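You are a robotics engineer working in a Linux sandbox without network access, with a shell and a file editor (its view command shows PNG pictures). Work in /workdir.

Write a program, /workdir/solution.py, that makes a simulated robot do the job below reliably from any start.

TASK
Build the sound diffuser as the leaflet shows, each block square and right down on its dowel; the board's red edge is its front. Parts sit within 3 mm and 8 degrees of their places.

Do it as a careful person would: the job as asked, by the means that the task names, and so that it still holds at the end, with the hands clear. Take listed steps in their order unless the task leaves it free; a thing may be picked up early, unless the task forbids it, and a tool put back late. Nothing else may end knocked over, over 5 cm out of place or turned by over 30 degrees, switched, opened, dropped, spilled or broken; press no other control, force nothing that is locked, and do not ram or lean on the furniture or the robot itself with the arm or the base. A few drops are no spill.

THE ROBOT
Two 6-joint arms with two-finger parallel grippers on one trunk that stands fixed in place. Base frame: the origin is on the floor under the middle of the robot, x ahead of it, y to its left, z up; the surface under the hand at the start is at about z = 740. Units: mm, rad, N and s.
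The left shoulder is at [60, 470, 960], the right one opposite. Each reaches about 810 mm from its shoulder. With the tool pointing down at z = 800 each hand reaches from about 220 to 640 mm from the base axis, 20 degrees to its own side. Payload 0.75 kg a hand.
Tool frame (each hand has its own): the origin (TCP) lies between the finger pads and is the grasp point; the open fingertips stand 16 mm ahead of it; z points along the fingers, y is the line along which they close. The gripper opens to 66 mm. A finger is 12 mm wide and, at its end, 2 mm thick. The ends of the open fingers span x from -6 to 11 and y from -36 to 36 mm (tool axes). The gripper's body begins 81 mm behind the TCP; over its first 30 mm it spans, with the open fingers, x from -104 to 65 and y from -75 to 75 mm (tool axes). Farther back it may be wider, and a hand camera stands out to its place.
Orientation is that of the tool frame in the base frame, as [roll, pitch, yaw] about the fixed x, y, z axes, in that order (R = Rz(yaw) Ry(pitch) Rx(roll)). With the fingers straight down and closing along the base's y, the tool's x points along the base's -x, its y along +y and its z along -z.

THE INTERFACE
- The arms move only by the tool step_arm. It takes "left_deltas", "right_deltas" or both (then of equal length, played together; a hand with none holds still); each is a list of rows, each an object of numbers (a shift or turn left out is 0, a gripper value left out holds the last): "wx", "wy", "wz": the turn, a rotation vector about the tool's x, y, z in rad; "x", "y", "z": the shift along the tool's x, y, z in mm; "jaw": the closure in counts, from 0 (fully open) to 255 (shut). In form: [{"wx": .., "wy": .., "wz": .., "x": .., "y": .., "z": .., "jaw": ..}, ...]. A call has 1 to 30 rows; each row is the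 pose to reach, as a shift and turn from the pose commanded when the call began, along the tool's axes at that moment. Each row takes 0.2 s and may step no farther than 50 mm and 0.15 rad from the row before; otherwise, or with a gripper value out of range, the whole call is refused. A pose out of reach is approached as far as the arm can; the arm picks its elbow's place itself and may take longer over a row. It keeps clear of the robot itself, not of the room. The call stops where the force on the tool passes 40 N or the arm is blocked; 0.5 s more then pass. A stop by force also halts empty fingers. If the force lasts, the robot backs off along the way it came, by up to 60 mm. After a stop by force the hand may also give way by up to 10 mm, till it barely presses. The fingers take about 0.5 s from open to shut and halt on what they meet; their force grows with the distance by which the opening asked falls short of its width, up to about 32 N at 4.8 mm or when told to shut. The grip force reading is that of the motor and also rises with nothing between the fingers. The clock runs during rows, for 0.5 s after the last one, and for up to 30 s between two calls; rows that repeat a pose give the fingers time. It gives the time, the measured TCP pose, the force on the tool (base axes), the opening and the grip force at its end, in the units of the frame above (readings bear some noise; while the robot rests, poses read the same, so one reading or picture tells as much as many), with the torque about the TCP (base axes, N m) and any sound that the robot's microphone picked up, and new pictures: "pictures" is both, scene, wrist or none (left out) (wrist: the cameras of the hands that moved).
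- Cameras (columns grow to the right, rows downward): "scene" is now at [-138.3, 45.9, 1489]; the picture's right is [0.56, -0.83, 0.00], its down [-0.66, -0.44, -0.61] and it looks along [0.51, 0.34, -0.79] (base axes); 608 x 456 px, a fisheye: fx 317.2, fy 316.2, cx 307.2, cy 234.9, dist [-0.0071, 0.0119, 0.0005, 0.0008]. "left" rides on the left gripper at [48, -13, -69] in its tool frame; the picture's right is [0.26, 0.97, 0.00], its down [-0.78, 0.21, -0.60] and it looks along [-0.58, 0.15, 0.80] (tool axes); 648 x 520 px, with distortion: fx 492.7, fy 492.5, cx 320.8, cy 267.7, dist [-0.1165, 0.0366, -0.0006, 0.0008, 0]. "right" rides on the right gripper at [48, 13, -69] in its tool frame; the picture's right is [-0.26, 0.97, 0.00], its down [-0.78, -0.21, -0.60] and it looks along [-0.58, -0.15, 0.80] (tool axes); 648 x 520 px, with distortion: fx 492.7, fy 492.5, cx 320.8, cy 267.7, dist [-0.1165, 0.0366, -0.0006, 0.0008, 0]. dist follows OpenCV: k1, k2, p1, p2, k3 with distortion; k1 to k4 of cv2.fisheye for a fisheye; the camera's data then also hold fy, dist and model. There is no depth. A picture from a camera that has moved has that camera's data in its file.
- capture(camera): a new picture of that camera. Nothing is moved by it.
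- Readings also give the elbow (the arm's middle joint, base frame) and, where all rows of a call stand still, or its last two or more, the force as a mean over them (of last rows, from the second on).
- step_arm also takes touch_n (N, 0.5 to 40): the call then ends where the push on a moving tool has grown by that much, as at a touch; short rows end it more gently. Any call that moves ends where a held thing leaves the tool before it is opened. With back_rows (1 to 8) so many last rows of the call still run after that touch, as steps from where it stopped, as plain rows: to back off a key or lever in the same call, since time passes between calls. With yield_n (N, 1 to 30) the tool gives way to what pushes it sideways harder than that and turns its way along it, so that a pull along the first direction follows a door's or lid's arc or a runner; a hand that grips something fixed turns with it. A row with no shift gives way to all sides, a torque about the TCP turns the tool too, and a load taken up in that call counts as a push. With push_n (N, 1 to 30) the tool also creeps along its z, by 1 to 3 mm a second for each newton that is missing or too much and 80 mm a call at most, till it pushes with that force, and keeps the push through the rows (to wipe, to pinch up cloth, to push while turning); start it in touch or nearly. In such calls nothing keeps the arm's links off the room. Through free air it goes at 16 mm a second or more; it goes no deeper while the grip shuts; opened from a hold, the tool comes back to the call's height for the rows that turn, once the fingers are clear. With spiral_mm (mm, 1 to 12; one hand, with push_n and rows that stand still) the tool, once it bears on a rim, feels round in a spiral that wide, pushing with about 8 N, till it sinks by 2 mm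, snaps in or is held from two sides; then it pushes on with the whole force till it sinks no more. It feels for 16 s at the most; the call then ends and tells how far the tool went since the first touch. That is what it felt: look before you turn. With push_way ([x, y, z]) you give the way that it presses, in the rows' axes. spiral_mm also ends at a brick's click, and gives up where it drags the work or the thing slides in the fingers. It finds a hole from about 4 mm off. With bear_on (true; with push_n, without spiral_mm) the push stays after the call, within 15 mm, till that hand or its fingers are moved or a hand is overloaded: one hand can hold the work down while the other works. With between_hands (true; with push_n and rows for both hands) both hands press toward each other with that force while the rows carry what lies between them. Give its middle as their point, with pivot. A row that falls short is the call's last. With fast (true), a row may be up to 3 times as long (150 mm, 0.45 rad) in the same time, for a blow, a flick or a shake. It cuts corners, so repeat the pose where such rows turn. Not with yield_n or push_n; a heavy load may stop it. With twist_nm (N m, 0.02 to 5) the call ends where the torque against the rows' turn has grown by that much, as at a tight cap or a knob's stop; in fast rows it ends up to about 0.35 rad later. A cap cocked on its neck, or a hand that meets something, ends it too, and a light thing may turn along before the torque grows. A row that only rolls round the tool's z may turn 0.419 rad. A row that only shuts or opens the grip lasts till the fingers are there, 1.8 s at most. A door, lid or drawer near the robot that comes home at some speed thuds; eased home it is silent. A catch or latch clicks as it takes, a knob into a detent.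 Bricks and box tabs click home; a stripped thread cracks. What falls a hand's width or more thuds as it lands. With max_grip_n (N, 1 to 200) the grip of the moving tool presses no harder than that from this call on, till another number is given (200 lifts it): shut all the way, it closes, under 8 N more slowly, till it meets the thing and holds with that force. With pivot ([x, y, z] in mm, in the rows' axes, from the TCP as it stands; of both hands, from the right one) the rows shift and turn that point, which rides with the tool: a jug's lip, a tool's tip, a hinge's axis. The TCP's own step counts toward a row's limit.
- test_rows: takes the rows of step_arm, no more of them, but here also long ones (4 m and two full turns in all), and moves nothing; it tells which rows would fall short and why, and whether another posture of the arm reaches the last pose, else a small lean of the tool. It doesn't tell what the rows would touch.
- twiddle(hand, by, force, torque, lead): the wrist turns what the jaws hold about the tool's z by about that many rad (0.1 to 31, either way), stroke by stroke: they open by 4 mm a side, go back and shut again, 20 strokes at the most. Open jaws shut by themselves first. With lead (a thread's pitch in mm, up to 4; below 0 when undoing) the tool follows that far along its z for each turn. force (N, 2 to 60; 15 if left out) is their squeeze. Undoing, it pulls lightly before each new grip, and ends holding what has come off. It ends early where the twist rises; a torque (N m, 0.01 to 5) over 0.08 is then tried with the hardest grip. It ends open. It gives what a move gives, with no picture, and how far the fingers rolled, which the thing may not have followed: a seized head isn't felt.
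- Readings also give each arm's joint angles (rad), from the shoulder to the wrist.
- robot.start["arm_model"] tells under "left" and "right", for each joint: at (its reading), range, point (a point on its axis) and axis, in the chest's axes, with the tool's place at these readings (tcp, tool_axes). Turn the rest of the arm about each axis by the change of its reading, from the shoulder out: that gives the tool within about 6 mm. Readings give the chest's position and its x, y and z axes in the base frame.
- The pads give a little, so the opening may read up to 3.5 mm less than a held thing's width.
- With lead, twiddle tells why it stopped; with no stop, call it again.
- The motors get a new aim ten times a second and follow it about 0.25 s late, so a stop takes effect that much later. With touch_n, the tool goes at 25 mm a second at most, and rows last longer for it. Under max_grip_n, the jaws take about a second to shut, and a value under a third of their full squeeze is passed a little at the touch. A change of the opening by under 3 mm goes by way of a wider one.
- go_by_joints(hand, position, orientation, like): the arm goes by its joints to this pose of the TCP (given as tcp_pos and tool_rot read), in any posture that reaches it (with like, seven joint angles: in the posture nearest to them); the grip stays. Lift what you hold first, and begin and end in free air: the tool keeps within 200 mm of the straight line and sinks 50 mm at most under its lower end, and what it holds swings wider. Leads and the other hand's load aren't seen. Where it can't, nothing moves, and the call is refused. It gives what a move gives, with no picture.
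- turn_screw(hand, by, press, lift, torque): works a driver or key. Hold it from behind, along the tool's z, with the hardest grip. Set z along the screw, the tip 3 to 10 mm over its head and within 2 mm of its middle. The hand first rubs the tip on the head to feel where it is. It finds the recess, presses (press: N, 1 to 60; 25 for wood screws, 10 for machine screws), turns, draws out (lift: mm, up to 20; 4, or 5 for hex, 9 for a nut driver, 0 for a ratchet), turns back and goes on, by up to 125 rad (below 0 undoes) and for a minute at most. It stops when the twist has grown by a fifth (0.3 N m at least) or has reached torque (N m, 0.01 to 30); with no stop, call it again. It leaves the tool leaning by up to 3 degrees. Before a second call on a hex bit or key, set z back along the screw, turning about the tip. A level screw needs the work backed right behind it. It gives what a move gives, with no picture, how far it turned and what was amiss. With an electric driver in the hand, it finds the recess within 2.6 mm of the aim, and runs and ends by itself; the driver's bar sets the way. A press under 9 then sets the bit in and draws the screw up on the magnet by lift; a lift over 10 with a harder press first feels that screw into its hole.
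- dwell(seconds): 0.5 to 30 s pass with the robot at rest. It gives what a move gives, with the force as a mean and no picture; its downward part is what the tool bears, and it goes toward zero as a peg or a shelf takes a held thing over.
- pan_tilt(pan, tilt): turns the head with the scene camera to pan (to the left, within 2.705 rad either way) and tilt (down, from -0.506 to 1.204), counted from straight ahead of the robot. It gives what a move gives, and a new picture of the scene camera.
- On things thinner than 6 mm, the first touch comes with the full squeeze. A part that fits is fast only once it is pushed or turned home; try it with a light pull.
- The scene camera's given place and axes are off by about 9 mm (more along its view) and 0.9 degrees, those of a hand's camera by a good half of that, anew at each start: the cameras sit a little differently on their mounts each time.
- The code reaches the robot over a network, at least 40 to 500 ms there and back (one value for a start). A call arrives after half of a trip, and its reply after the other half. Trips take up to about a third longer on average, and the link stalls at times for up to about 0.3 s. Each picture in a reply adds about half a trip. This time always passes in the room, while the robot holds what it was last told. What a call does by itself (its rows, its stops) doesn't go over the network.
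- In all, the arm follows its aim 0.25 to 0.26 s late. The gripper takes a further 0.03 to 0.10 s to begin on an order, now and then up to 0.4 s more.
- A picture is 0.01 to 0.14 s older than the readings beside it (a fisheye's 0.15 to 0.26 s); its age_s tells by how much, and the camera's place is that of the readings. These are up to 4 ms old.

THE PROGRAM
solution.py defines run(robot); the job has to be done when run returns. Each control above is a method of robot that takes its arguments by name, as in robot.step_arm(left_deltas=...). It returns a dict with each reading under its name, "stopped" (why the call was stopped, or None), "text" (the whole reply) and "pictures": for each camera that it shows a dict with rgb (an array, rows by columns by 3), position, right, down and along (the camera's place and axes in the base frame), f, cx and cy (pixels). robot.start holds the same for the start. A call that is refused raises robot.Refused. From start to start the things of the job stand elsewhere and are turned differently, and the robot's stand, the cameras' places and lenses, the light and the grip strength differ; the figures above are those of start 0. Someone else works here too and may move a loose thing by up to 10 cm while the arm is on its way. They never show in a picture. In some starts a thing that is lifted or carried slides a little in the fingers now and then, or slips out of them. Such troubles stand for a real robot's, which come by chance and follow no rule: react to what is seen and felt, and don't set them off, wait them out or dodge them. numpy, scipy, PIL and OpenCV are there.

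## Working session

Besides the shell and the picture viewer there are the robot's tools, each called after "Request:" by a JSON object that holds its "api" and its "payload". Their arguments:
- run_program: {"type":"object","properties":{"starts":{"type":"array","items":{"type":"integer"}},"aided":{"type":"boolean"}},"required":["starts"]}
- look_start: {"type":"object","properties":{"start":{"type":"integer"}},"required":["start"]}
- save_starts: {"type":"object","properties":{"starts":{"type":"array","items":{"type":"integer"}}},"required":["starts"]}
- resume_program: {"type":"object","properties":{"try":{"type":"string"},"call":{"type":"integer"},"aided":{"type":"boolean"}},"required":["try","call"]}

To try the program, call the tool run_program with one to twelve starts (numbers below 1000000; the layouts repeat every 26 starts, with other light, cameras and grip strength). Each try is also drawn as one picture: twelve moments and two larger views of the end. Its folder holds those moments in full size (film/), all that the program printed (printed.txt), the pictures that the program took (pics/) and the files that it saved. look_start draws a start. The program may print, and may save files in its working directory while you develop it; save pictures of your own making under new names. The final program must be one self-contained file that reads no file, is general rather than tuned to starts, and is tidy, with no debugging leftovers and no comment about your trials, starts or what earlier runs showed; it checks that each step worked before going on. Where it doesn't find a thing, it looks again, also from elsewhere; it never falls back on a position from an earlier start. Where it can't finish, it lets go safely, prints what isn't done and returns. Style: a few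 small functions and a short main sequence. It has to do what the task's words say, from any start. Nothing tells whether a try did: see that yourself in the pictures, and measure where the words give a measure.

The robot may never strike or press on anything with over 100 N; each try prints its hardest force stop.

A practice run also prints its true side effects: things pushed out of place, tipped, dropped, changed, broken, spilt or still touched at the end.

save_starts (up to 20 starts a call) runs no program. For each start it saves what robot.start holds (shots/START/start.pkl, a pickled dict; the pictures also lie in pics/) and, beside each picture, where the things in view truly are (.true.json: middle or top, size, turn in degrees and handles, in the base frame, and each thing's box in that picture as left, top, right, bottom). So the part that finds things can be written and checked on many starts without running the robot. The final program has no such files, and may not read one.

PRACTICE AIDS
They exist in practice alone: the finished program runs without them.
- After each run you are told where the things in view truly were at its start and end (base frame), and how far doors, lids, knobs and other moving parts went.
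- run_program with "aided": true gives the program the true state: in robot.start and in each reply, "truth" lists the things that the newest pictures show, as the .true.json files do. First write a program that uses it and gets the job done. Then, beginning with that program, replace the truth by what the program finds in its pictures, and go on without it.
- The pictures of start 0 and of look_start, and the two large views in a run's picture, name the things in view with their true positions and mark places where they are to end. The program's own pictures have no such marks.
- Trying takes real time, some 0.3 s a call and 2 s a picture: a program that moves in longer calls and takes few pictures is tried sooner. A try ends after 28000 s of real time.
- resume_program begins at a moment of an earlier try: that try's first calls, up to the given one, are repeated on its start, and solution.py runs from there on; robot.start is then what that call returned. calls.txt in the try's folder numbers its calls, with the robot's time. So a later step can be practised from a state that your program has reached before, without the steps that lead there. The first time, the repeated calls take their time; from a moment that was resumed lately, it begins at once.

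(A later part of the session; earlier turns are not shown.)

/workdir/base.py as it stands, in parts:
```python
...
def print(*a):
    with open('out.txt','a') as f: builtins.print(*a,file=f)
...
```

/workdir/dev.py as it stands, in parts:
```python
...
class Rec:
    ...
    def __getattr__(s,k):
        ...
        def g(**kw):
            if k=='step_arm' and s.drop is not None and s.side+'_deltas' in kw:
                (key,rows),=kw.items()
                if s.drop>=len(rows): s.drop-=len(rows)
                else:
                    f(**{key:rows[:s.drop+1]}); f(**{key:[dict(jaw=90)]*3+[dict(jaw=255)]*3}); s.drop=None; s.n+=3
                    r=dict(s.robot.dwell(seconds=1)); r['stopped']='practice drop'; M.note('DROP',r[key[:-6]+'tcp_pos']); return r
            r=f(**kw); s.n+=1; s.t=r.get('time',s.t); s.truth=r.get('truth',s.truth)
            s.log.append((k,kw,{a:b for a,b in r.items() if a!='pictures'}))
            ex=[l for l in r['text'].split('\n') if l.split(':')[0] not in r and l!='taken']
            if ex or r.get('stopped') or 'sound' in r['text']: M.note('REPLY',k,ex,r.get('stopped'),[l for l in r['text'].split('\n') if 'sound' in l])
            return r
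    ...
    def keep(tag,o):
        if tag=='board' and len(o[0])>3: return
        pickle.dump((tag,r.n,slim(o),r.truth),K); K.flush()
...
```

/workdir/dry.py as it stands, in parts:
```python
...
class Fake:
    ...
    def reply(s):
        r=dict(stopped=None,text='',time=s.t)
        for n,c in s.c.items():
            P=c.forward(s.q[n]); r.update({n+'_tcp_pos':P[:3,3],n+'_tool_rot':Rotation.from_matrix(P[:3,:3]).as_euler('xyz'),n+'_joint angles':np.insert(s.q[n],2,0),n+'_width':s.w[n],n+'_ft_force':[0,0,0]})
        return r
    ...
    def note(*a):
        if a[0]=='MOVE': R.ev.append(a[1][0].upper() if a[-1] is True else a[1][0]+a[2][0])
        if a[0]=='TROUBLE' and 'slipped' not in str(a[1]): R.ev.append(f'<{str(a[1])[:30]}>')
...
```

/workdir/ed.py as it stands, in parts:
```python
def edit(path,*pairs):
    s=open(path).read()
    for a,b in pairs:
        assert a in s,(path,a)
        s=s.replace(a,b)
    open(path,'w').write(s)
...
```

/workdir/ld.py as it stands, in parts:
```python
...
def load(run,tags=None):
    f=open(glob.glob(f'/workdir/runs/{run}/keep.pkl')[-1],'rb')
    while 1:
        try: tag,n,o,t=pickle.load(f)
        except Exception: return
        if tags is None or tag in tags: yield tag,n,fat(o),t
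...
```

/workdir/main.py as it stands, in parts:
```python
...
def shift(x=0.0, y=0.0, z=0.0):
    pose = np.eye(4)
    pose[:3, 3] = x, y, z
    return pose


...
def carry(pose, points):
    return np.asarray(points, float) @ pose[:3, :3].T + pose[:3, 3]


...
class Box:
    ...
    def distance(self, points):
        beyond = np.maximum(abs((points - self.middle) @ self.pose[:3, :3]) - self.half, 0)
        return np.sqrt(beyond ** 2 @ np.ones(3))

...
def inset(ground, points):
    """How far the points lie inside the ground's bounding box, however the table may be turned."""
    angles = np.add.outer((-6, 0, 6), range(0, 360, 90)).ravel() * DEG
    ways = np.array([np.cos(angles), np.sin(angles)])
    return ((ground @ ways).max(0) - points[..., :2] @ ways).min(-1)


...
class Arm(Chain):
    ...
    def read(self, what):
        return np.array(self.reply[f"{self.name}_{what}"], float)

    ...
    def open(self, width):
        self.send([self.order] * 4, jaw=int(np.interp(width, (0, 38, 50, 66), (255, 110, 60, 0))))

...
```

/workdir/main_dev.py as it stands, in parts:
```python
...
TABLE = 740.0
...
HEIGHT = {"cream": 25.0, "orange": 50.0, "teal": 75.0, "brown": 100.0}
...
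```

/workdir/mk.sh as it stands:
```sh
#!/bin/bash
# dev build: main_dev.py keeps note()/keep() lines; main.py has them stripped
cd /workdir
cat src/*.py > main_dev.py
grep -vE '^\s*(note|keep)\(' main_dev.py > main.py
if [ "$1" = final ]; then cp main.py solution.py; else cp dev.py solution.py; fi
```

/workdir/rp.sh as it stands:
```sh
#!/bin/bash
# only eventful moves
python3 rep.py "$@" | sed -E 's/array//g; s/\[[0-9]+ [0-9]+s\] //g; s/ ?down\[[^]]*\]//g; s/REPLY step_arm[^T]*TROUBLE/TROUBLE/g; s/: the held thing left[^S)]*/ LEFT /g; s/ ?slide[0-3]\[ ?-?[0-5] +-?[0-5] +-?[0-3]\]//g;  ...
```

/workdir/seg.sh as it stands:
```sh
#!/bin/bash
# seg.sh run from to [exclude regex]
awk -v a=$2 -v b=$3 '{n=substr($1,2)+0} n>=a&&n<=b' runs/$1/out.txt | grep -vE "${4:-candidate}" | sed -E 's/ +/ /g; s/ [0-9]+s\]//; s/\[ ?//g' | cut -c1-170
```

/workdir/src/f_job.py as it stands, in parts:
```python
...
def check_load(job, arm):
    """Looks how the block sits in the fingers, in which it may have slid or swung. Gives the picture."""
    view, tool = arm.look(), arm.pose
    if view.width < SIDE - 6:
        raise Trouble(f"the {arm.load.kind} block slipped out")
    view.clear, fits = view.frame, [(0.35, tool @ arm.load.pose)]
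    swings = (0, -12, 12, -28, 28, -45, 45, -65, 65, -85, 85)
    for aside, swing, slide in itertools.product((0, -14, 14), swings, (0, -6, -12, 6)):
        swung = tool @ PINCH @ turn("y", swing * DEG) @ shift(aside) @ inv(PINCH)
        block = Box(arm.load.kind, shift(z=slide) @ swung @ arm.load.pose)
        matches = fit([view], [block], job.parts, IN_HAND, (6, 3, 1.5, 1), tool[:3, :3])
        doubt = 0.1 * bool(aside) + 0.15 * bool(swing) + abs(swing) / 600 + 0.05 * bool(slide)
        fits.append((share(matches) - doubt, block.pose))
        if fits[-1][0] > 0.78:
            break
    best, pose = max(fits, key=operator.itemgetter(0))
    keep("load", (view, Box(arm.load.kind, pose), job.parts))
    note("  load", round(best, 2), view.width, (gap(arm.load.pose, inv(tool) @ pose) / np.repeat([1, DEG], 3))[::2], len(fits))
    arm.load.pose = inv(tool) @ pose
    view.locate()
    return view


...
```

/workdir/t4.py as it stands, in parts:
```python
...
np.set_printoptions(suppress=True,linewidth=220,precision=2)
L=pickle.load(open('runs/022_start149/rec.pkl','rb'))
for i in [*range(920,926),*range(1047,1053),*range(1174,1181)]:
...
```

```bash
cd /workdir && cp -r src src_030; ./rp.sh 030; for s in 312 313; do grep -E "hole|STOCK|TROUBLE" runs/030_start$s/out.txt | cut -c1-150; done
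```

```text
030_start312 C36(@180 hover0.0 TROUBLE the cream block is not where it was STOCK 15 0 []) bl30(@559 TROUBLE row 9 (left hand) LEFT STOCK 9 6 [('brown', ([599., 255., 767.]), ([ 0.99,  0.13, -0.  ]))]) bl6(@713 slide0[ 0 11  0]) B24(@1076 TROUBLE the brown block stands on its head STOCK 2 13 [('brown', ([405., -64., 790.]), ([-0., -0., -1.]))]) real 2354 cpu 188
030_start313 or12(@368 TROUBLE row 8 (right hand) LEFT STOCK 10 5 [('orange', ([ 543., -145.,  759.]), ([ 0.05,  1.  , -0.  ]))]) or66(@589 slide0[ 5 -7 -1]) O0(@616 TROUBLE the orange block stands on its head STOCK 9 6 [('orange', ([404.,  79., 765.]), ([ 0.,  0., -1.]))]) br54(@1151 slide0[-7 -1  0]) B18(@1179 TROUBLE row 10 (left hand) LEFT STOCK 1 14 [('brown', ([398.,  42., 759.]), ([-0.58,  0.82,  0.  ]))]) real 2390 cpu 210
030_start315 O6(@364 bmove3) O0(@434 slide0[-2 10  0]) B6(@716 sway69,3) real 1649 cpu 81
030_start316 B36(@593 board0.33) real 1577 cpu 84
030_start318 T30(@495 hover0.09 TROUBLE the teal block is not where it was STOCK 6 9 []) real 1871 cpu 93
030_start319 C42(@150 sway10) C0(@189 settle15) cl12(@301 hover0.0 TROUBLE the cream block is not where it was STOCK 12 3 []) T24(@685 sway12) B18(@1016 settle17) real 2080 cpu 107
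030_start321 real 1742 cpu 79
030_start322 C0(@184 hover0.0 TROUBLE the cream block is not where it was STOCK 14 1 []) real 1999 cpu 111
[184 387s] TROUBLE the cream block is not where it was
[285 600s] STOCK 15 0 []
[573 1140s] TROUBLE the left arm: stopped in row 9 (left hand): the held thing left the tool; the commanded pose is now the measured one
[677 1373s] hole brown [599. 255. 767.] -1 0.49 0.62
[677 1373s] hole brown [599. 255. 767.] -1 0.55 0.67
[677 1373s] hole brown [599. 255. 767.] -1 0.32 0.48
[677 1373s] STOCK 9 6 [('brown', array([599., 255., 767.]), array([ 0.99,  0.13, -0.  ]))]
[1076 2068s] hole brown [405. -64. 790.] 1 1.0 0.99
[1076 2068s] TROUBLE the brown block stands on its head
[1176 2263s] hole brown [405. -64. 790.] 1 0.97 1.3
[1176 2263s] hole brown [405. -64. 790.] 1 0.98 1.31
[1176 2263s] hole brown [405. -64. 790.] 1 0.95 2.14
[1176 2263s] hole brown [405. -64. 790.] 1 0.97 1.05
[1176 2263s] hole brown [405. -64. 790.] 1 0.95 0.86
[1176 2263s] hole brown [405. -64. 790.] 1 0.78 1.13
[1176 2263s] STOCK 2 13 [('brown', array([405., -64., 790.]), array([-0., -0., -1.]))]
[380 734s] TROUBLE the right arm: stopped in row 8 (right hand): the held thing left the tool; the commanded pose is now the measured one
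[484 971s] STOCK 10 5 [('orange', array([ 543., -145.,  759.]), array([ 0.05,  1.  , -0.  ]))]
[616 1218s] hole orange [404.  79. 765.] 1 1.0 1.2
[616 1218s] TROUBLE the orange block stands on its head
[717 1426s] hole orange [404.  79. 765.] 1 0.88 0.95
[717 1426s] hole orange [404.  79. 765.] 1 0.97 0.82
[717 1426s] hole orange [404.  79. 765.] 1 0.83 0.82
[717 1426s] hole orange [404.  79. 765.] 1 0.69 0.76
[717 1426s] hole orange [404.  79. 765.] 1 0.78 0.78
[717 1426s] hole orange [404.  79. 765.] 1 0.84 1.41
[717 1426s] hole orange [404.  79. 765.] 1 0.95 1.61
[717 1426s] hole orange [404.  79. 765.] 1 0.93 1.4
[717 1426s] hole orange [404.  79. 765.] 1 0.99 1.44
[717 1426s] hole orange [404.  79. 765.] 1 0.97 1.72
[717 1426s] hole orange [404.  79. 765.] 1 0.92 1.24
[717 1426s] hole orange [404.  79. 765.] 1 0.93 1.97
[717 1426s] STOCK 9 6 [('orange', array([404.,  79., 765.]), array([ 0.,  0., -1.]))]
[1192 2299s] TROUBLE the left arm: stopped in row 10 (left hand): the held thing left the tool; the commanded pose is now the measured one
[1296 2511s] hole brown [398.  42. 759.] -1 0.36 0.21
[1296 2511s] hole brown [398.  42. 759.] -1 0.31 0.21
[1296 2511s] hole brown [398.  42. 759.] -1 0.44 0.66
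[1296 2511s] hole brown [398.  42. 759.] 1 0.34 0.4
[1296 2511s] hole brown [398.  42. 759.] 1 0.68 0.36
[1296 2511s] STOCK 1 14 [('brown', array([398.,  42., 759.]), array([-0.58,  0.82,  0.  ]))]
```

```bash
cd /workdir && ./mk.sh final && cat > /tmp/q.py <<'E'
import ast,re,collections
s=open('solution.py').read(); t=ast.parse(s)
words=collections.Counter(re.findall(r'[A-Za-z_]\w*',s))
for n in ast.walk(t):
    if isinstance(n,(ast.FunctionDef,ast.ClassDef)) and words[n.name]<2: print('unused def',n.name)
    if isinstance(n,ast.Name) and isinstance(n.ctx,ast.Store) and words[n.id]<2: print('unused name',n.id)
    if isinstance(n,ast.Attribute) and isinstance(n.ctx,ast.Store) and words[n.attr]<2: print('unused attr',n.attr)
    if isinstance(n,ast.FunctionDef):
        st={x.id for x in ast.walk(n) if isinstance(x,ast.Name) and isinstance(x.ctx,ast.Store)}|{a.arg for a in n.args.args}
        ld={x.id for x in ast.walk(n) if isinstance(x,ast.Name) and isinstance(x.ctx,ast.Load)}
        if st-ld-{'_','self'}: print(n.name,st-ld)
        if n.end_lineno-n.lineno>26: print('long',n.name,n.end_lineno-n.lineno)
E
python3 - < /tmp/q.py; grep -nE "note|keep|print|open\(|pickle|truth" solution.py | cut -c1-140; awk 'length>110' solution.py; wc -l solution.py; grep -n "#" solution.py | cut -c1-130; ./seg.sh 030_start315 716 770 | head -50
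```

```text
long calibrate 28
long rate_hold 27
long take 28
check_load {'best'}
unused def run
77:    return vectors / np.maximum(norm(vectors, axis=-1, keepdims=True), 1e-9)
162:        normals *= np.sign((normals * outward).sum(1, keepdims=True))
201:# How far the arm keeps from the lamp: as a rule, and where there is no other way.
281:        """The pose, leaned as far as it takes to reach it and to keep the arm off the lamp."""
433:    def open(self, width):
488:        radius, k = norm(flat, axis=-1, keepdims=True) + 1e-9, self.lens["dist"]
591:        values /= np.maximum(np.median(values[:, radius < 2], axis=1, keepdims=True), 1)
593:        points = points + weights @ patch / np.maximum(weights.sum(1, keepdims=True), 1)
603:    spots = ndimage.gaussian_filter(bright, 0.8) - ndimage.percentile_filter(bright, 85, footprint=ring)
1164:# ---------------------------------------------------------------- keeping track
1203:            arm.open(WIDE_OPEN)
1341:    arm.open(hold.width)
1358:    arm.open(0)
1360:        arm.open(hold.width)
1435:    arm.open(min(hold.width, arm.read("width") + 13))
1511:    print("Not done. Blocks still to be set:", ", ".join(left) or "none, but the last check failed")
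1525:            print(f"Taking stock again: {trouble}.")
1528 solution.py
25:# The leaflet: its steps in order, and its view from above with the red edge below the last row.
42:# ---------------------------------------------------------------- geometry
181:# ---------------------------------------------------------------- arms
185:# How far the joints trail their command: for each N m of weight, and by friction.
191:# A finger's outline for shut jaws: outer edge, tip, inner edge.
195:# Balls that fill the upper arm, the two halves of the forearm and the hand's body, by link.
201:# How far the arm keeps from the lamp: as a rule, and where there is no other way.
203:# Spread of an arm's errors: camera mount, joint zeros, sag under load, footing.
447:# ---------------------------------------------------------------- pictures
450:# The lamp's shade: the height of its mouth, and its radius at several depths.
641:# ---------------------------------------------------------------- calibration
733:# ---------------------------------------------------------------- finding the blocks
735:# How far a fit may move a thing, in mm and rad.
742:# The amplifier kit's parts: how far their middles lie behind its front, their depth and their height.
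918:# ---------------------------------------------------------------- planning
923:# A grip: the fingers' slant to the block's axis, and how far below its head they pinch it.
1164:# ---------------------------------------------------------------- keeping track
1320:# ---------------------------------------------------------------- handling
1473:# ---------------------------------------------------------------- the job
716 pre 1.0 0.23 -0.11 0. ]
720 hover 1.0 0.38 -0.37 0.27 -0.18] 67
721 settle 0.33 0.58 3.89] -0.24 -0.13 0.23]
722 settle -0.68 -0.46 0.57] 0.18 -0.08 -0.18]
723 down -0.67 -0.9 0.54]
727 load 0.95 37.2 0.09 -0.36 -0. ] 2
730 load 0.95 37.2 -0.05 0.04 -0.03] 2
730 board 1.0 0.5 -0.13 0. 0.02] 30
731 settle -1.28 1.29 -0.38] -0.02 0.16 -0.05]
732 settle 0.88 -0.56 0. ] 0.09 -0.07 -0.02]
733 settle 2.54 0.94 2.11] 0.04 -0.23 -0.19]
734 settle -1.81 -0.66 -2.22] 0.08 0.14 0.3 ]
735 settle -1.24 -2.71 0.53] -0.2 0.04 -0.17]
736 settle 1.48 0.93 -0.8 ] 0.14 0.15 0.28]
737 settle -0.52 0.94 0.21] 0.03 0.04 0.13]
738 lower 77 -0.13 0.54 3.59] 3.7 -1.9 -0.1]
739 lower 70 0.71 -0.62 5.92] 8.2 -3.3 1.3]
741 load 0.97 37.2 -0.03 0.04 -0. ] 2
742 sway -1.86 0.61 69.24] -9.4 4.9 -3.3]
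743 lower 63 -1.77 -0.98 -2.76] 11.9 -6.2 0.1]
744 lower 56 -0.46 -1.62 -1.97] 5.4 -3. 0.4]
745 lower 49 0.94 -0.2 0.45] 5.7 -3.6 1.4]
746 lower 42 0.34 0.88 -1.66] 6.9 -3.8 1. ]
747 lower 35 0.32 0.62 -1.18] 3.3 -1.7 1.8]
748 lower 28 1.12 0.35 0.44] 2.8 -1.3 1. ]
749 lower 21 0.46 0.76 0.57] 2.4 -2. 0.5]
750 lower 14 0.22 0.26 2.64] 2.3 -0.3 1.3]
751 lower 5 0.41 0.11 5.14] 1.4 -0.8 3.2]
753 load 0.93 37.2 0.25 -0.09 0.15] 2
754 sway -1.21 0.85 3.32] -1.2 0.9 0.5]
755 lower 0 -0.83 0.84 0.03] 6.4 -2.7 13.5]
757 load 0.96 37.2 0.03 -0. 0.01] 2
763 board 0.96 -0.53 0.4 0. 0.17] 358
763 seated 0.97 0.0 0.06 0.17 -0.37] 35 brown
763 MOVE brown right (array(607., -91., 790.]), 30, 2.8, 60.0), (array(332., 114., 790.]), 30, 2.6, 60.0)] False
770 pre 0.98 -0.64 -0.09 -0. ]
```

```bash
cd /workdir && cat > /tmp/q.py <<'E'
from ed import edit
edit('src/f_job.py',('    best, pose = max(fits, key=operator.itemgetter(0))\n','    _, pose = max(fits, key=operator.itemgetter(0))\n'),('note("  load", round(best, 2),','note("  load", round(_, 2),'))
E
python3 - < /tmp/q.py; ./mk.sh
```

```text
(no output)
```

Request:
{"api": "run_program", "payload": {"starts": [324,325,327,328,329,330,332,334]}}

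```text
start 324: the program ran to its end; ended at 4000 s after 1994 calls; force stops 0; side effects: df block9 on the floor; picture: runs/031_start324/film.png
truly, at the start (base frame, mm): dowelled board middle [543.0, 118.0, 755.0], turned -88.0 degrees; short cream block middle [338.0, 204.0, 752.0], turned -30.0 degrees; short cream block middle [391.0, 79.0, 752.0], turned 104.0 degrees; short cream block middle [366.0, -52.0, 752.0], turned -121.0 degrees; short cream block middle [441.0, 332.0, 752.0], turned -69.0 degrees; teal block middle [406.0, 178.0, 777.0], turned -68.0 degrees; teal block middle [462.0, -29.0, 777.0], turned -92.0 degrees; orange block middle [480.0, -122.0, 765.0], turned -76.0 degrees; teal block middle [527.0, 337.0, 777.0], turned -85.0 degrees; teal block middle [445.0, 263.0, 777.0], turned -71.0 degrees; tall brown block middle [548.0, -26.0, 790.0], turned -67.0 degrees; orange block middle [546.0, -102.0, 765.0], turned -89.0 degrees; orange block middle [621.0, 380.0, 765.0], turned -89.0 degrees; tall brown block middle [610.0, 288.0, 790.0], turned -76.0 degrees; tall brown block middle [636.0, -16.0, 790.0], turned -60.0 degrees; tall brown block middle [608.0, -97.0, 790.0], turned -82.0 degrees
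truly, at the end (base frame, mm): dowelled board middle [539.0, 120.0, 755.0], turned -87.0 degrees; short cream block middle [521.0, 99.0, 770.0], turned 3.0 degrees; short cream block middle [557.0, 180.0, 770.0], turned 92.0 degrees; short cream block middle [602.0, 62.0, 770.0], turned -88.0 degrees; short cream block middle [479.0, 137.0, 770.0], turned 3.0 degrees; teal block middle [522.0, 59.0, 795.0], turned 3.0 degrees; teal block middle [600.0, 102.0, 795.0], turned 2.0 degrees; orange block middle [480.0, 97.0, 783.0], turned 2.0 degrees; teal block middle [517.0, 179.0, 795.0], turned 92.0 degrees; teal block middle [559.0, 140.0, 795.0], turned -88.0 degrees; tall brown block middle [560.0, 101.0, 808.0], turned 3.0 degrees; orange block middle [562.0, 60.0, 783.0], turned -87.0 degrees; orange block middle [599.0, 142.0, 783.0], turned 2.0 degrees; tall brown block middle [597.0, 182.0, 808.0], turned -88.0 degrees; tall brown block middle [482.0, 57.0, 808.0], turned 3.0 degrees; valve shield middle [360.0, -253.0, 773.0], turned 90.0 degrees
Taking stock again: the cream block is not where it was.
Taking stock again: the orange block hangs by its edge.
Taking stock again: the right arm: stopped in row 4 (right hand): the held thing left the tool; the commanded pose is now the measured one.
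Taking stock again: the left arm: stopped in row 7 (left hand): the held thing left the tool; the commanded pose is now the measured one.
Taking stock again: no block for the next dowel can be reached.
Taking stock again: no block for the next dowel can be reached.
Taking stock again: no block for the next dowel can be reached.
Taking stock again: no block for the next dowel can be reached.
Taking stock again: no block for the next dowel can be reached.
Taking stock again: no block for the next dowel can be reached.
Taking stock again: no block for the next dowel can be reached.
Taking stock again: no block for the next dowel can be reached.
Not done. Blocks still to be set: brown

start 325: the program ran to its end; ended at 1886 s after 935 calls; force stops 0; side effects: none; picture: runs/031_start325/film.png
truly, at the start (base frame, mm): dowelled board middle [530.0, 130.0, 755.0], turned -90.0 degrees; short cream block middle [354.0, 292.0, 752.0], turned -108.0 degrees; short cream block middle [402.0, 17.0, 752.0], turned -99.0 degrees; short cream block middle [383.0, -78.0, 752.0], turned -73.0 degrees; short cream block middle [447.0, 345.0, 752.0], turned -97.0 degrees; teal block middle [448.0, 281.0, 777.0], turned -81.0 degrees; teal block middle [375.0, 174.0, 777.0], turned 171.0 degrees; orange block middle [480.0, -79.0, 765.0], turned -82.0 degrees; teal block middle [592.0, 354.0, 777.0], turned -70.0 degrees; teal block middle [529.0, 296.0, 777.0], turned -76.0 degrees; tall brown block middle [478.0, -10.0, 790.0], turned 88.0 degrees; orange block middle [542.0, -97.0, 765.0], turned -67.0 degrees; orange block middle [691.0, 367.0, 765.0], turned -82.0 degrees; tall brown block middle [633.0, 277.0, 790.0], turned 70.0 degrees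; tall brown block middle [661.0, 58.0, 790.0], turned -84.0 degrees; tall brown block middle [649.0, -106.0, 790.0], turned -116.0 degrees
truly, at the end (base frame, mm): dowelled board middle [528.0, 131.0, 755.0], turned -90.0 degrees; short cream block middle [548.0, 190.0, 770.0], turned -91.0 degrees; short cream block middle [508.0, 110.0, 770.0], turned -90.0 degrees; short cream block middle [588.0, 71.0, 770.0], turned 0.0 degrees; short cream block middle [468.0, 150.0, 770.0], turned -91.0 degrees; teal block middle [508.0, 71.0, 795.0], turned -90.0 degrees; teal block middle [588.0, 110.0, 795.0], turned -180.0 degrees; orange block middle [588.0, 150.0, 783.0], turned -90.0 degrees; teal block middle [508.0, 191.0, 795.0], turned 0.0 degrees; teal block middle [548.0, 150.0, 795.0], turned -90.0 degrees; tall brown block middle [548.0, 110.0, 808.0], turned 90.0 degrees; orange block middle [548.0, 70.0, 783.0], turned 0.0 degrees; orange block middle [468.0, 111.0, 783.0], turned 0.0 degrees; tall brown block middle [588.0, 190.0, 808.0], turned 90.0 degrees; tall brown block middle [468.0, 71.0, 808.0], turned 0.0 degrees; tall brown block middle [508.0, 151.0, 808.0], turned 0.0 degrees

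start 327: the program ran to its end; ended at 2064 s after 1048 calls; force stops 0; side effects: none; picture: runs/031_start327/film.png
truly, at the start (base frame, mm): dowelled board middle [454.0, 124.0, 755.0], turned -84.0 degrees; short cream block middle [287.0, 258.0, 752.0], turned 151.0 degrees; short cream block middle [304.0, 80.0, 752.0], turned -123.0 degrees; short cream block middle [303.0, 4.0, 752.0], turned -121.0 degrees; short cream block middle [433.0, 342.0, 752.0], turned -79.0 degrees; teal block middle [291.0, 153.0, 777.0], turned -20.0 degrees; teal block middle [392.0, -13.0, 777.0], turned -87.0 degrees; orange block middle [417.0, -78.0, 765.0], turned -83.0 degrees; teal block middle [550.0, 374.0, 777.0], turned -91.0 degrees; teal block middle [422.0, 275.0, 777.0], turned -116.0 degrees; tall brown block middle [489.0, -32.0, 790.0], turned -88.0 degrees; orange block middle [484.0, -127.0, 765.0], turned -93.0 degrees; orange block middle [621.0, 361.0, 765.0], turned 42.0 degrees; tall brown block middle [560.0, 292.0, 790.0], turned -8.0 degrees; tall brown block middle [607.0, -23.0, 790.0], turned -94.0 degrees; tall brown block middle [595.0, -99.0, 790.0], turned -94.0 degrees
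truly, at the end (base frame, mm): dowelled board middle [451.0, 124.0, 755.0], turned -84.0 degrees; short cream block middle [466.0, 186.0, 770.0], turned -175.0 degrees; short cream block middle [433.0, 103.0, 770.0], turned -85.0 degrees; short cream block middle [517.0, 70.0, 770.0], turned -174.0 degrees; short cream block middle [390.0, 138.0, 770.0], turned -175.0 degrees; teal block middle [426.0, 182.0, 795.0], turned 5.0 degrees; teal block middle [513.0, 110.0, 795.0], turned -85.0 degrees; orange block middle [509.0, 150.0, 783.0], turned 5.0 degrees; teal block middle [469.0, 146.0, 795.0], turned 95.0 degrees; teal block middle [437.0, 63.0, 795.0], turned 5.0 degrees; tall brown block middle [473.0, 106.0, 808.0], turned 5.0 degrees; orange block middle [477.0, 66.0, 783.0], turned -85.0 degrees; orange block middle [394.0, 99.0, 783.0], turned 96.0 degrees; tall brown block middle [397.0, 59.0, 808.0], turned -85.0 degrees; tall brown block middle [429.0, 142.0, 808.0], turned -84.0 degrees; tall brown block middle [505.0, 190.0, 808.0], turned 96.0 degrees
Taking stock again: the cream block is not where it was.

start 328: the program ran to its end; ended at 1541 s after 843 calls; force stops 0; side effects: none; picture: runs/031_start328/film.png
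truly, at the start (base frame, mm): dowelled board middle [478.0, 144.0, 755.0], turned -91.0 degrees; short cream block middle [314.0, 169.0, 752.0], turned -10.0 degrees; short cream block middle [345.0, 87.0, 752.0], turned -88.0 degrees; short cream block middle [316.0, -20.0, 752.0], turned -109.0 degrees; short cream block middle [339.0, 304.0, 752.0], turned -89.0 degrees; teal block middle [429.0, 276.0, 777.0], turned -69.0 degrees; teal block middle [392.0, -5.0, 777.0], turned -79.0 degrees; orange block middle [399.0, -77.0, 765.0], turned -67.0 degrees; teal block middle [489.0, 342.0, 777.0], turned -96.0 degrees; teal block middle [499.0, 275.0, 777.0], turned -82.0 degrees; tall brown block middle [472.0, -29.0, 790.0], turned -99.0 degrees; orange block middle [498.0, -124.0, 765.0], turned -84.0 degrees; orange block middle [604.0, 346.0, 765.0], turned -70.0 degrees; tall brown block middle [571.0, 276.0, 790.0], turned 115.0 degrees; tall brown block middle [594.0, -42.0, 790.0], turned -85.0 degrees; tall brown block middle [594.0, -132.0, 790.0], turned -141.0 degrees
truly, at the end (base frame, mm): dowelled board middle [479.0, 143.0, 755.0], turned -91.0 degrees; short cream block middle [500.0, 203.0, 770.0], turned 89.0 degrees; short cream block middle [459.0, 123.0, 770.0], turned -91.0 degrees; short cream block middle [538.0, 82.0, 770.0], turned -91.0 degrees; short cream block middle [419.0, 164.0, 770.0], turned -91.0 degrees; teal block middle [458.0, 83.0, 795.0], turned -91.0 degrees; teal block middle [539.0, 122.0, 795.0], turned -1.0 degrees; orange block middle [539.0, 162.0, 783.0], turned -2.0 degrees; teal block middle [460.0, 203.0, 795.0], turned 179.0 degrees; teal block middle [499.0, 163.0, 795.0], turned 179.0 degrees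; tall brown block middle [540.0, 202.0, 808.0], turned -90.0 degrees; orange block middle [418.0, 124.0, 783.0], turned -91.0 degrees; orange block middle [498.0, 83.0, 783.0], turned -1.0 degrees; tall brown block middle [499.0, 122.0, 808.0], turned -91.0 degrees; tall brown block middle [459.0, 163.0, 808.0], turned 89.0 degrees; tall brown block middle [418.0, 84.0, 808.0], turned -91.0 degrees

start 329: the program ran to its end; ended at 2135 s after 1059 calls; force stops 0; side effects: none; picture: runs/031_start329/film.png
truly, at the start (base frame, mm): dowelled board middle [526.0, 132.0, 755.0], turned -82.0 degrees; short cream block middle [336.0, 287.0, 752.0], turned -78.0 degrees; short cream block middle [314.0, 175.0, 752.0], turned -154.0 degrees; short cream block middle [294.0, -119.0, 752.0], turned -91.0 degrees; short cream block middle [416.0, 346.0, 752.0], turned -90.0 degrees; teal block middle [421.0, 279.0, 777.0], turned -74.0 degrees; teal block middle [355.0, -8.0, 777.0], turned -106.0 degrees; orange block middle [423.0, -91.0, 765.0], turned -92.0 degrees; teal block middle [576.0, 369.0, 777.0], turned -103.0 degrees; teal block middle [486.0, 298.0, 777.0], turned -114.0 degrees; tall brown block middle [490.0, -32.0, 790.0], turned -89.0 degrees; orange block middle [530.0, -100.0, 765.0], turned -92.0 degrees; orange block middle [616.0, 306.0, 765.0], turned -104.0 degrees; tall brown block middle [551.0, 272.0, 790.0], turned 87.0 degrees; tall brown block middle [602.0, -22.0, 790.0], turned -57.0 degrees; tall brown block middle [610.0, -89.0, 790.0], turned -114.0 degrees
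truly, at the end (base frame, mm): dowelled board middle [528.0, 131.0, 755.0], turned -82.0 degrees; short cream block middle [539.0, 193.0, 770.0], turned -82.0 degrees; short cream block middle [511.0, 108.0, 770.0], turned -172.0 degrees; short cream block middle [596.0, 80.0, 770.0], turned -82.0 degrees; short cream block middle [466.0, 142.0, 770.0], turned -81.0 degrees; teal block middle [590.0, 120.0, 795.0], turned -82.0 degrees; teal block middle [517.0, 69.0, 795.0], turned -82.0 degrees; orange block middle [557.0, 74.0, 783.0], turned 8.0 degrees; teal block middle [500.0, 187.0, 795.0], turned -172.0 degrees; teal block middle [545.0, 154.0, 795.0], turned -172.0 degrees; tall brown block middle [579.0, 199.0, 808.0], turned -82.0 degrees; orange block middle [472.0, 103.0, 783.0], turned 99.0 degrees; orange block middle [585.0, 159.0, 783.0], turned -172.0 degrees; tall brown block middle [550.0, 114.0, 808.0], turned 99.0 degrees; tall brown block middle [505.0, 148.0, 808.0], turned 8.0 degrees; tall brown block middle [477.0, 63.0, 808.0], turned -82.0 degrees
Taking stock again: the cream block is not where it was.

start 330: the program ran to its end; ended at 1906 s after 1107 calls; force stops 0; side effects: none; picture: runs/031_start330/film.png
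truly, at the start (base frame, mm): dowelled board middle [520.0, 126.0, 755.0], turned -97.0 degrees; short cream block middle [373.0, 288.0, 752.0], turned -114.0 degrees; short cream block middle [371.0, -15.0, 752.0], turned -126.0 degrees; short cream block middle [350.0, -81.0, 752.0], turned 166.0 degrees; short cream block middle [441.0, 262.0, 752.0], turned -98.0 degrees; teal block middle [349.0, 176.0, 777.0], turned -91.0 degrees; teal block middle [381.0, 94.0, 777.0], turned -95.0 degrees; orange block middle [483.0, -130.0, 765.0], turned -95.0 degrees; teal block middle [585.0, 364.0, 777.0], turned -86.0 degrees; teal block middle [516.0, 272.0, 777.0], turned -114.0 degrees; tall brown block middle [518.0, -29.0, 790.0], turned -92.0 degrees; orange block middle [446.0, -20.0, 765.0], turned -96.0 degrees; orange block middle [669.0, 359.0, 765.0], turned 168.0 degrees; tall brown block middle [636.0, 281.0, 790.0], turned -130.0 degrees; tall brown block middle [656.0, 82.0, 790.0], turned -95.0 degrees; tall brown block middle [615.0, -61.0, 790.0], turned -86.0 degrees
truly, at the end (base frame, mm): dowelled board middle [518.0, 127.0, 755.0], turned -96.0 degrees; short cream block middle [545.0, 184.0, 770.0], turned -96.0 degrees; short cream block middle [497.0, 109.0, 770.0], turned -96.0 degrees; short cream block middle [572.0, 61.0, 770.0], turned 174.0 degrees; short cream block middle [461.0, 153.0, 770.0], turned -96.0 degrees; teal block middle [492.0, 70.0, 795.0], turned -96.0 degrees; teal block middle [576.0, 101.0, 795.0], turned -97.0 degrees; orange block middle [580.0, 140.0, 783.0], turned -96.0 degrees; teal block middle [505.0, 189.0, 795.0], turned 174.0 degrees; teal block middle [540.0, 145.0, 795.0], turned 174.0 degrees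; tall brown block middle [452.0, 74.0, 808.0], turned -96.0 degrees; orange block middle [532.0, 65.0, 783.0], turned -96.0 degrees; orange block middle [456.0, 114.0, 783.0], turned -96.0 degrees; tall brown block middle [585.0, 180.0, 808.0], turned 173.0 degrees; tall brown block middle [536.0, 105.0, 808.0], turned -6.0 degrees; tall brown block middle [501.0, 149.0, 808.0], turned 84.0 degrees
Taking stock again: the orange block hangs by its edge.
Taking stock again: the brown block hangs by its edge.

start 332: the program ran to its end; ended at 2043 s after 1133 calls; force stops 0; side effects: none; picture: runs/031_start332/film.png
truly, at the start (base frame, mm): dowelled board middle [530.0, 130.0, 755.0], turned -90.0 degrees; short cream block middle [350.0, 265.0, 752.0], turned 172.0 degrees; short cream block middle [368.0, -8.0, 752.0], turned -125.0 degrees; short cream block middle [352.0, -87.0, 752.0], turned -105.0 degrees; short cream block middle [460.0, 347.0, 752.0], turned -97.0 degrees; teal block middle [396.0, 168.0, 777.0], turned -128.0 degrees; teal block middle [450.0, -5.0, 777.0], turned -90.0 degrees; orange block middle [439.0, -115.0, 765.0], turned -78.0 degrees; teal block middle [432.0, 282.0, 777.0], turned -68.0 degrees; teal block middle [538.0, 282.0, 777.0], turned -82.0 degrees; tall brown block middle [520.0, -26.0, 790.0], turned -90.0 degrees; orange block middle [511.0, -120.0, 765.0], turned -92.0 degrees; orange block middle [706.0, 361.0, 765.0], turned -155.0 degrees; tall brown block middle [619.0, 270.0, 790.0], turned 69.0 degrees; tall brown block middle [654.0, -2.0, 790.0], turned -100.0 degrees; tall brown block middle [609.0, -103.0, 790.0], turned -72.0 degrees
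truly, at the end (base frame, mm): dowelled board middle [526.0, 130.0, 755.0], turned -90.0 degrees; short cream block middle [506.0, 111.0, 770.0], turned -180.0 degrees; short cream block middle [546.0, 190.0, 770.0], turned 179.0 degrees; short cream block middle [585.0, 70.0, 770.0], turned -90.0 degrees; short cream block middle [466.0, 150.0, 770.0], turned -1.0 degrees; teal block middle [505.0, 71.0, 795.0], turned -90.0 degrees; teal block middle [585.0, 110.0, 795.0], turned -1.0 degrees; orange block middle [586.0, 150.0, 783.0], turned 0.0 degrees; teal block middle [545.0, 150.0, 795.0], turned -90.0 degrees; teal block middle [506.0, 191.0, 795.0], turned -90.0 degrees; tall brown block middle [545.0, 110.0, 808.0], turned 0.0 degrees; orange block middle [466.0, 110.0, 783.0], turned 90.0 degrees; orange block middle [545.0, 70.0, 783.0], turned 179.0 degrees; tall brown block middle [586.0, 190.0, 808.0], turned 90.0 degrees; tall brown block middle [505.0, 151.0, 808.0], turned 0.0 degrees; tall brown block middle [465.0, 71.0, 808.0], turned 0.0 degrees
Taking stock again: the cream block is not where it was.

start 334: the program ran to its end; ended at 2544 s after 1238 calls; force stops 0; side effects: none; picture: runs/031_start334/film.png
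truly, at the start (base frame, mm): dowelled board middle [521.0, 133.0, 755.0], turned -90.0 degrees; short cream block middle [293.0, 201.0, 752.0], turned -39.0 degrees; short cream block middle [366.0, 121.0, 752.0], turned -113.0 degrees; short cream block middle [324.0, -127.0, 752.0], turned -94.0 degrees; short cream block middle [390.0, 340.0, 752.0], turned -119.0 degrees; teal block middle [427.0, 275.0, 777.0], turned -84.0 degrees; teal block middle [371.0, 47.0, 777.0], turned -103.0 degrees; orange block middle [393.0, -34.0, 765.0], turned -77.0 degrees; teal block middle [537.0, 364.0, 777.0], turned -64.0 degrees; teal block middle [380.0, 196.0, 777.0], turned -106.0 degrees; tall brown block middle [499.0, -4.0, 790.0], turned -87.0 degrees; orange block middle [501.0, -128.0, 765.0], turned -78.0 degrees; orange block middle [614.0, 350.0, 765.0], turned 6.0 degrees; tall brown block middle [569.0, 273.0, 790.0], turned -65.0 degrees; tall brown block middle [628.0, -7.0, 790.0], turned -70.0 degrees; tall brown block middle [564.0, -77.0, 790.0], turned -99.0 degrees
truly, at the end (base frame, mm): dowelled board middle [519.0, 133.0, 755.0], turned -90.0 degrees; short cream block middle [499.0, 113.0, 770.0], turned 1.0 degrees; short cream block middle [539.0, 193.0, 770.0], turned 0.0 degrees; short cream block middle [579.0, 73.0, 770.0], turned -90.0 degrees; short cream block middle [459.0, 153.0, 770.0], turned -91.0 degrees; teal block middle [499.0, 73.0, 795.0], turned 0.0 degrees; teal block middle [579.0, 113.0, 795.0], turned -90.0 degrees; orange block middle [459.0, 113.0, 783.0], turned 90.0 degrees; teal block middle [499.0, 193.0, 795.0], turned 0.0 degrees; teal block middle [539.0, 153.0, 795.0], turned -90.0 degrees; tall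 brown block middle [539.0, 113.0, 808.0], turned 0.0 degrees; orange block middle [579.0, 153.0, 783.0], turned 89.0 degrees; orange block middle [539.0, 73.0, 783.0], turned 1.0 degrees; tall brown block middle [579.0, 193.0, 808.0], turned -90.0 degrees; tall brown block middle [499.0, 153.0, 808.0], turned -90.0 degrees; tall brown block middle [459.0, 73.0, 808.0], turned -90.0 degrees
Taking stock again: the left arm: stopped in row 9 (left hand): the held thing left the tool; the commanded pose is now the measured one.
Taking stock again: the brown block hangs by its edge.
```

```bash
cd /workdir; cat > slips.py <<'E'
from ld import *
import re
for d in sorted(glob.glob('runs/02[1-9]*')+glob.glob('runs/03*')):
    if len(sys.argv)>1 and not any(d[5:].startswith(p) for p in sys.argv[1:]): continue
    if not glob.glob(d+'/rec.pkl'): continue
    O=open(d+'/out.txt').read().split('\n')
    if not any('left the tool' in l for l in O): continue
    L=pickle.load(open(d+'/rec.pkl','rb')); idx=[j for j,l in enumerate(O) if 'TROUBLE' in l and 'left the tool' in l]; c=0
    for i,(k,kw,r) in enumerate(L):
        if r.get('stopped') and 'left the tool' in r['stopped']:
            (key,rows),=kw.items(); a=key[:-7]; row=int(re.findall(r'row (\d+)',r['stopped'])[0]); j=idx[c]; c+=1
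            p=[x for x in L[:i] if a+'_tcp_pos' in x[2]][-1][2]; P=shift(*p[a+'_tcp_pos']); P[:3,:3]=Rotation.from_euler('xyz',p[a+'_tool_rot']).as_matrix()
            W=carry(P,[[0,0,0]]+[[x['x'],x['y'],x['z']] for x in rows]); v=(W[max(row-1,1)]-W[max(row-2,0)])*5
            mv=[l for l in O[:j] if 'MOVE' in l][-1]; st=[l for l in O[j:] if 'STOCK' in l][:1]
            print(d[5:].replace('_start','/'),a[0],mv.split()[3],'unl'*('unload' in mv),f'r{row}/{len(rows)} from',W[0].round().astype(int),'at',W[max(row-2,0)].round().astype(int),'v',v.round().astype(int),'->',re.sub(r'array|[\(\)\[\],]| +(?= )|\.(?!\d)','',st[0].split('STOCK')[1])[:60] if st else '')
E
OMP_NUM_THREADS=1 python3 slips.py
```

```text
023/214 r brown  r26/26 from [565 -42 857] at [325 160 863] v [  -5   -6 -121] ->  2 13 
023/221 l orange  r4/4 from [389 -10 785] at [393 -17 825] v [-3  1 67] ->  11 4 
023/221 l orange  r1/3 from [ 210  284 1000] at [ 210  284 1000] v [0 0 0] ->  10 5 
023/221 r brown  r9/30 from [642 -96 860] at [ 636 -100  968] v [-37  -6  -9] ->  1 14 
023/224 l brown  r4/4 from [468 -32 838] at [470 -36 881] v [-2  2 67] ->  3 12 
023/228 l teal  r11/19 from [396 170 840] at [449 125 923] v [ 56 -48   2] ->  7 8 'teal' 391 272 759  0.26 -0.96 0 
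024/237 l brown  r9/19 from [329 188 869] at [345 183 966] v [ 74 -26   9] ->  1 14 'brown' 299 148 759 -0.9  -0.43 0 
024/237 l brown  r25/25 from [294 146 804] at [327 152 813] v [  -4    3 -109] ->  1 14 'brown' 330 150 759 -0.09 -1  0 
024/238 r brown  r8/24 from [633 -89 850] at [635 -90 964] v [-111   57   19] ->  1 14 
025/1045 l brown  r1/3 from [ 216  286 1002] at [ 216  286 1002] v [0 0 0] ->  3 12 'brown' 280 342 759 -0.99 -0.11 0  'brown' 529 137 759
027/1054 l orange  r8/22 from [401 -63 806] at [409 -56 888] v [48 37 52] ->  10 5 
027/1061 l brown  r1/16 from [408  75 860] at [408  75 860] v [0 0 0] ->  4 11 
028/1048 l cream unl r3/3 from [392 -95 796] at [392 -95 796] v [ 5 14  8] ->  12 3 
028/1050 l teal  r8/30 from [475 241 800] at [478 242 939] v [ 17 -44  21] ->  5 10 
028/1050 r brown  r8/24 from [609 -91 852] at [612 -91 959] v [-95  28  13] ->  2 13 'brown' 533 -81 759 -0.65 -0.76 -0 
028/1053 l brown  r1/26 from [427 -39 863] at [427 -39 863] v [ -1  -1 117] ->  1 14 
028/1056 l orange  r9/30 from [601 339 808] at [573 257 902] v [ -61 -129   -1] ->  9 6 'orange' 661 378 759 -0.43 0.9  -0 
028/1056 l brown  r1/3 from [ 219  276 1002] at [ 219  276 1002] v [0 0 0] ->  1 14 
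028/1064 l brown  r8/20 from [380 -88 857] at [382 -89 963] v [78 73 33] ->  1 13 
029/288 l teal  r5/5 from [377 275 813] at [383 270 843] v [-2  2 68] ->  6 9 
029/305 l teal  r8/21 from [634 271 831] at [625 259 923] v [-56 -97   3] ->  5 10 'teal' 637 355 759  0.78 0.62 -0 
029/305 r brown  r5/5 from [379 -38 945] at [378 -39 883] v [  -1   -2 -104] ->  2 13 
030/312 l brown  r9/30 from [671 266 854] at [645 215 946] v [-48 -84   0] ->  9 6 'brown' 599 255 767  0.99 0.13 -0 
030/313 r orange  r8/30 from [544 -96 814] at [528 -91 913] v [-37  15  -2] ->  10 5 'orange'  543 -145 759  0.05 1  -0 
030/313 l brown  r10/19 from [440 -41 855] at [467  -8 962] v [52 85  4] ->  1 14 'brown' 398 42 759 -0.58 0.82 0 
031/324 r brown  r4/4 from [363 190 921] at [362 188 876] v [  -1   -2 -106] ->  1 14 
031/324 l brown  r7/18 from [359 193 864] at [360 194 971] v [ 97 -39 -56] ->  0 14 
031/334 l orange  r9/20 from [392 -34 807] at [438 -10 880] v [70 42  2] ->  11 4 'orange' 422 -26 759  0.39 -0.92 -0 
```

View /workdir/runs/031_start324/film.png

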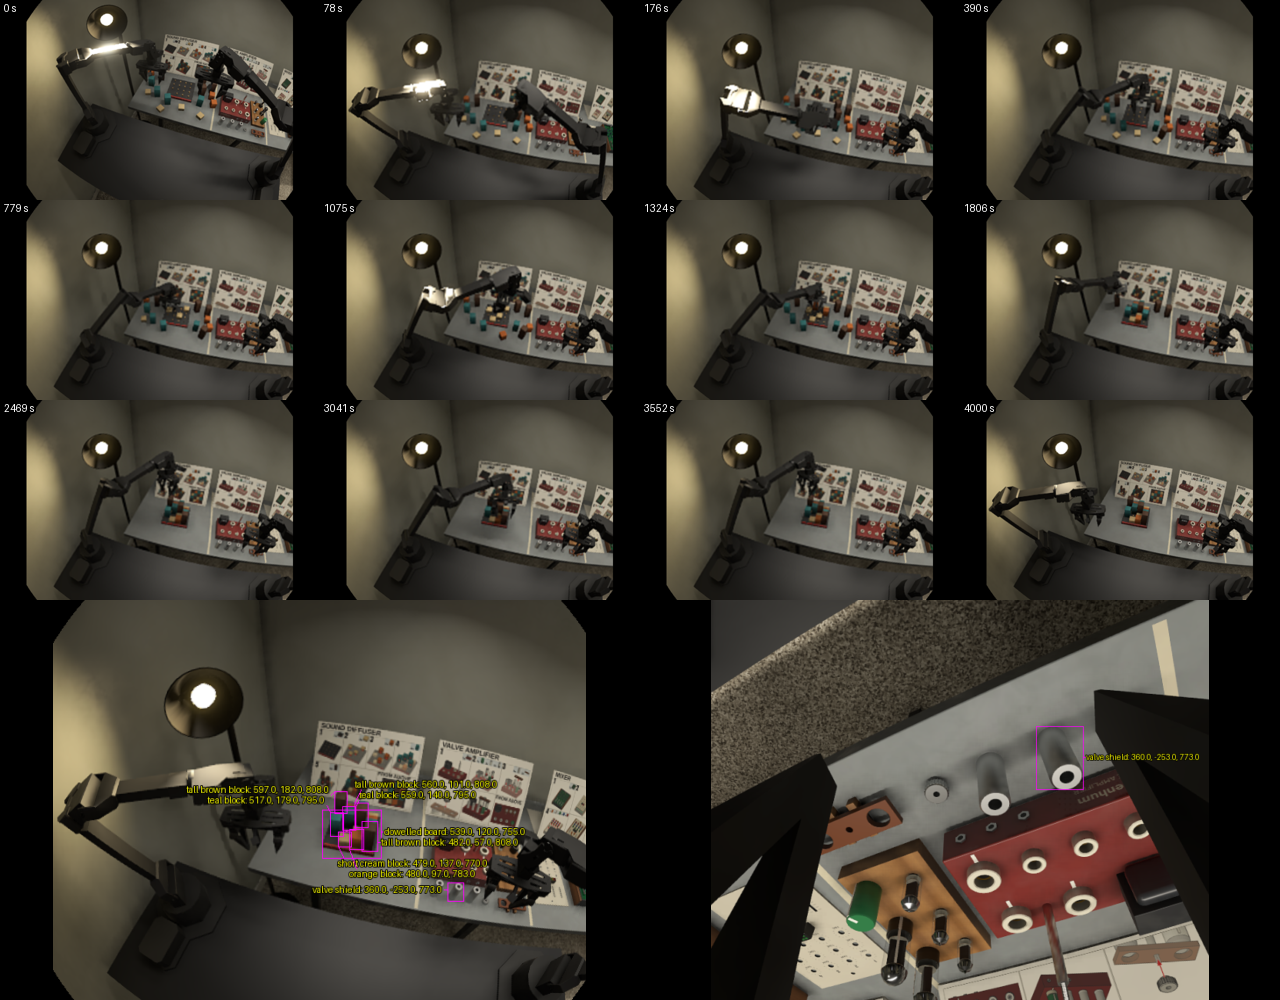

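```bash
cd /workdir && cat > falls.py <<'E'
from ld import *
import re, multiprocessing as mp
def raw(d):
    f=open(d+'/keep.pkl','rb')
    while 1:
        try: tag,n,o,t=pickle.load(f)
        except Exception: return
        if tag=='state': yield n,o
def one(d):
    out=[]; O=open(d+'/out.txt').read().split('\n')
    ev=[(j,int(l[1:].split()[0])) for j,l in enumerate(O) if 'TROUBLE' in l and ('left the tool' in l or 'practice' in l)]
    if not ev or not glob.glob(d+'/rec.pkl'): return out
    S=list(raw(d)); L=[(kw,r) for k,kw,r in pickle.load(open(d+'/rec.pkl','rb')) if r.get('stopped') and ('left the tool' in r['stopped'] or 'practice' in r['stopped'])]
    for (j,n),(kw,r) in zip(ev,L):
        a=list(kw)[0][:-7]; p=np.array(r[a+'_tcp_pos']); kind=[l for l in O[:j] if 'MOVE' in l][-1].split()[3]
        if p[0]<230: continue
        _,board,B,seats,seated,ground=[o for m,o in S if m<n][-1]; after=[o for m,o in S if m>n][:1]
        if not after: continue
        A=after[0][2]; tot=len(A)+len(after[0][4])-len(B)-len(seated)
        new=sorted(A,key=lambda x:-min([norm(x.middle-b.middle) for b in B if b.kind==x.kind]+[999]) if x.kind==kind else 0)[:1]
        x=new[0] if new and tot>=0 else None
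        out.append((d[5:].replace('_start','/'),'P' if 'practice' in r['stopped'] else 'R',kind,p,p[2]-HEIGHT[kind]-TABLE,board.distance(np.r_[p[:2],750]),inset(ground,p),x and x.middle,x and norm((x.middle-p)[:2]),x and x.bottom-TABLE))
    return out
R=sum(mp.Pool(2).map(one,sorted(glob.glob('runs/02[1-9]*')+glob.glob('runs/03*')),1),[]); pickle.dump(R,open('falls.pkl','wb'))
print(len(R))
for r in R:
    if r[7] is None: print('LOST',r[:3],r[3].round(),np.round(r[4:7]))
for name,sel in (('board',lambda r:r[5]<15),('table',lambda r:r[5]>=15)):
    for lo,hi in ((-99,40),(40,70),(70,100),(100,125),(125,300)):
        X=[r for r in R if sel(r) and lo<=r[4]<hi]; print(name,lo,hi,len(X),'lost',sum(r[7] is None for r in X),'onboard',sum(r[7] is not None and r[9]>5 for r in X),sorted(round(r[8]) for r in X if r[7] is not None))
E
OMP_NUM_THREADS=1 timeout 570 python3 falls.py
```

```text
multiprocessing.pool.RemoteTraceback: 
"""
Traceback (most recent call last):
  File "/workdir/falls.py", line 10, in one
    out=[]; O=open(d+'/out.txt').read().split('\n')
              ~~~~^^^^^^^^^^^^^^
FileNotFoundError: [Errno 2] No such file or directory: 'runs/026_start262/out.txt'
"""

The above exception was the direct cause of the following exception:

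Traceback (most recent call last):
  File "/workdir/falls.py", line 24, in <module>
    R=sum(mp.Pool(2).map(one,sorted(glob.glob('runs/02[1-9]*')+glob.glob('runs/03*')),1),[]); pickle.dump(R,open('falls.pkl','wb'))
          ~~~~~~~~~~~~~~^^^^^^^^^^^^^^^^^^^^^^^^^^^^^^^^^^^^^^^^^^^^^^^^^^^^^^^^^^^^^^^^
FileNotFoundError: [Errno 2] No such file or directory: 'runs/026_start262/out.txt'
```

```bash
cd /workdir && sed -i "s|    out=\[\]; O=open(d+'/out.txt')|    if not glob.glob(d+'/out.txt'): return []\n    out=[]; O=open(d+'/out.txt')|; s|runs/02\[1-9\]\*|runs/02[2-9]*|" falls.py && OMP_NUM_THREADS=1 timeout 570 python3 falls.py 2>&1 | tail -30
```

```text
25
LOST ('031/324', 'R', 'brown') [363. 194. 954.] [114.  85.  49.]
board -99 40 0 lost 0 onboard 0 []
board 40 70 0 lost 0 onboard 0 []
board 70 100 0 lost 0 onboard 0 []
board 100 125 2 lost 0 onboard 0 [61, 162]
board 125 300 0 lost 0 onboard 0 []
table -99 40 7 lost 0 onboard 0 [2, 5, 5, 7, 7, 9, 10]
table 40 70 2 lost 0 onboard 0 [7, 322]
table 70 100 1 lost 0 onboard 1 [208]
table 100 125 6 lost 1 onboard 0 [24, 33, 89, 144, 166]
table 125 300 7 lost 0 onboard 0 [2, 16, 54, 57, 84, 297, 392]
```

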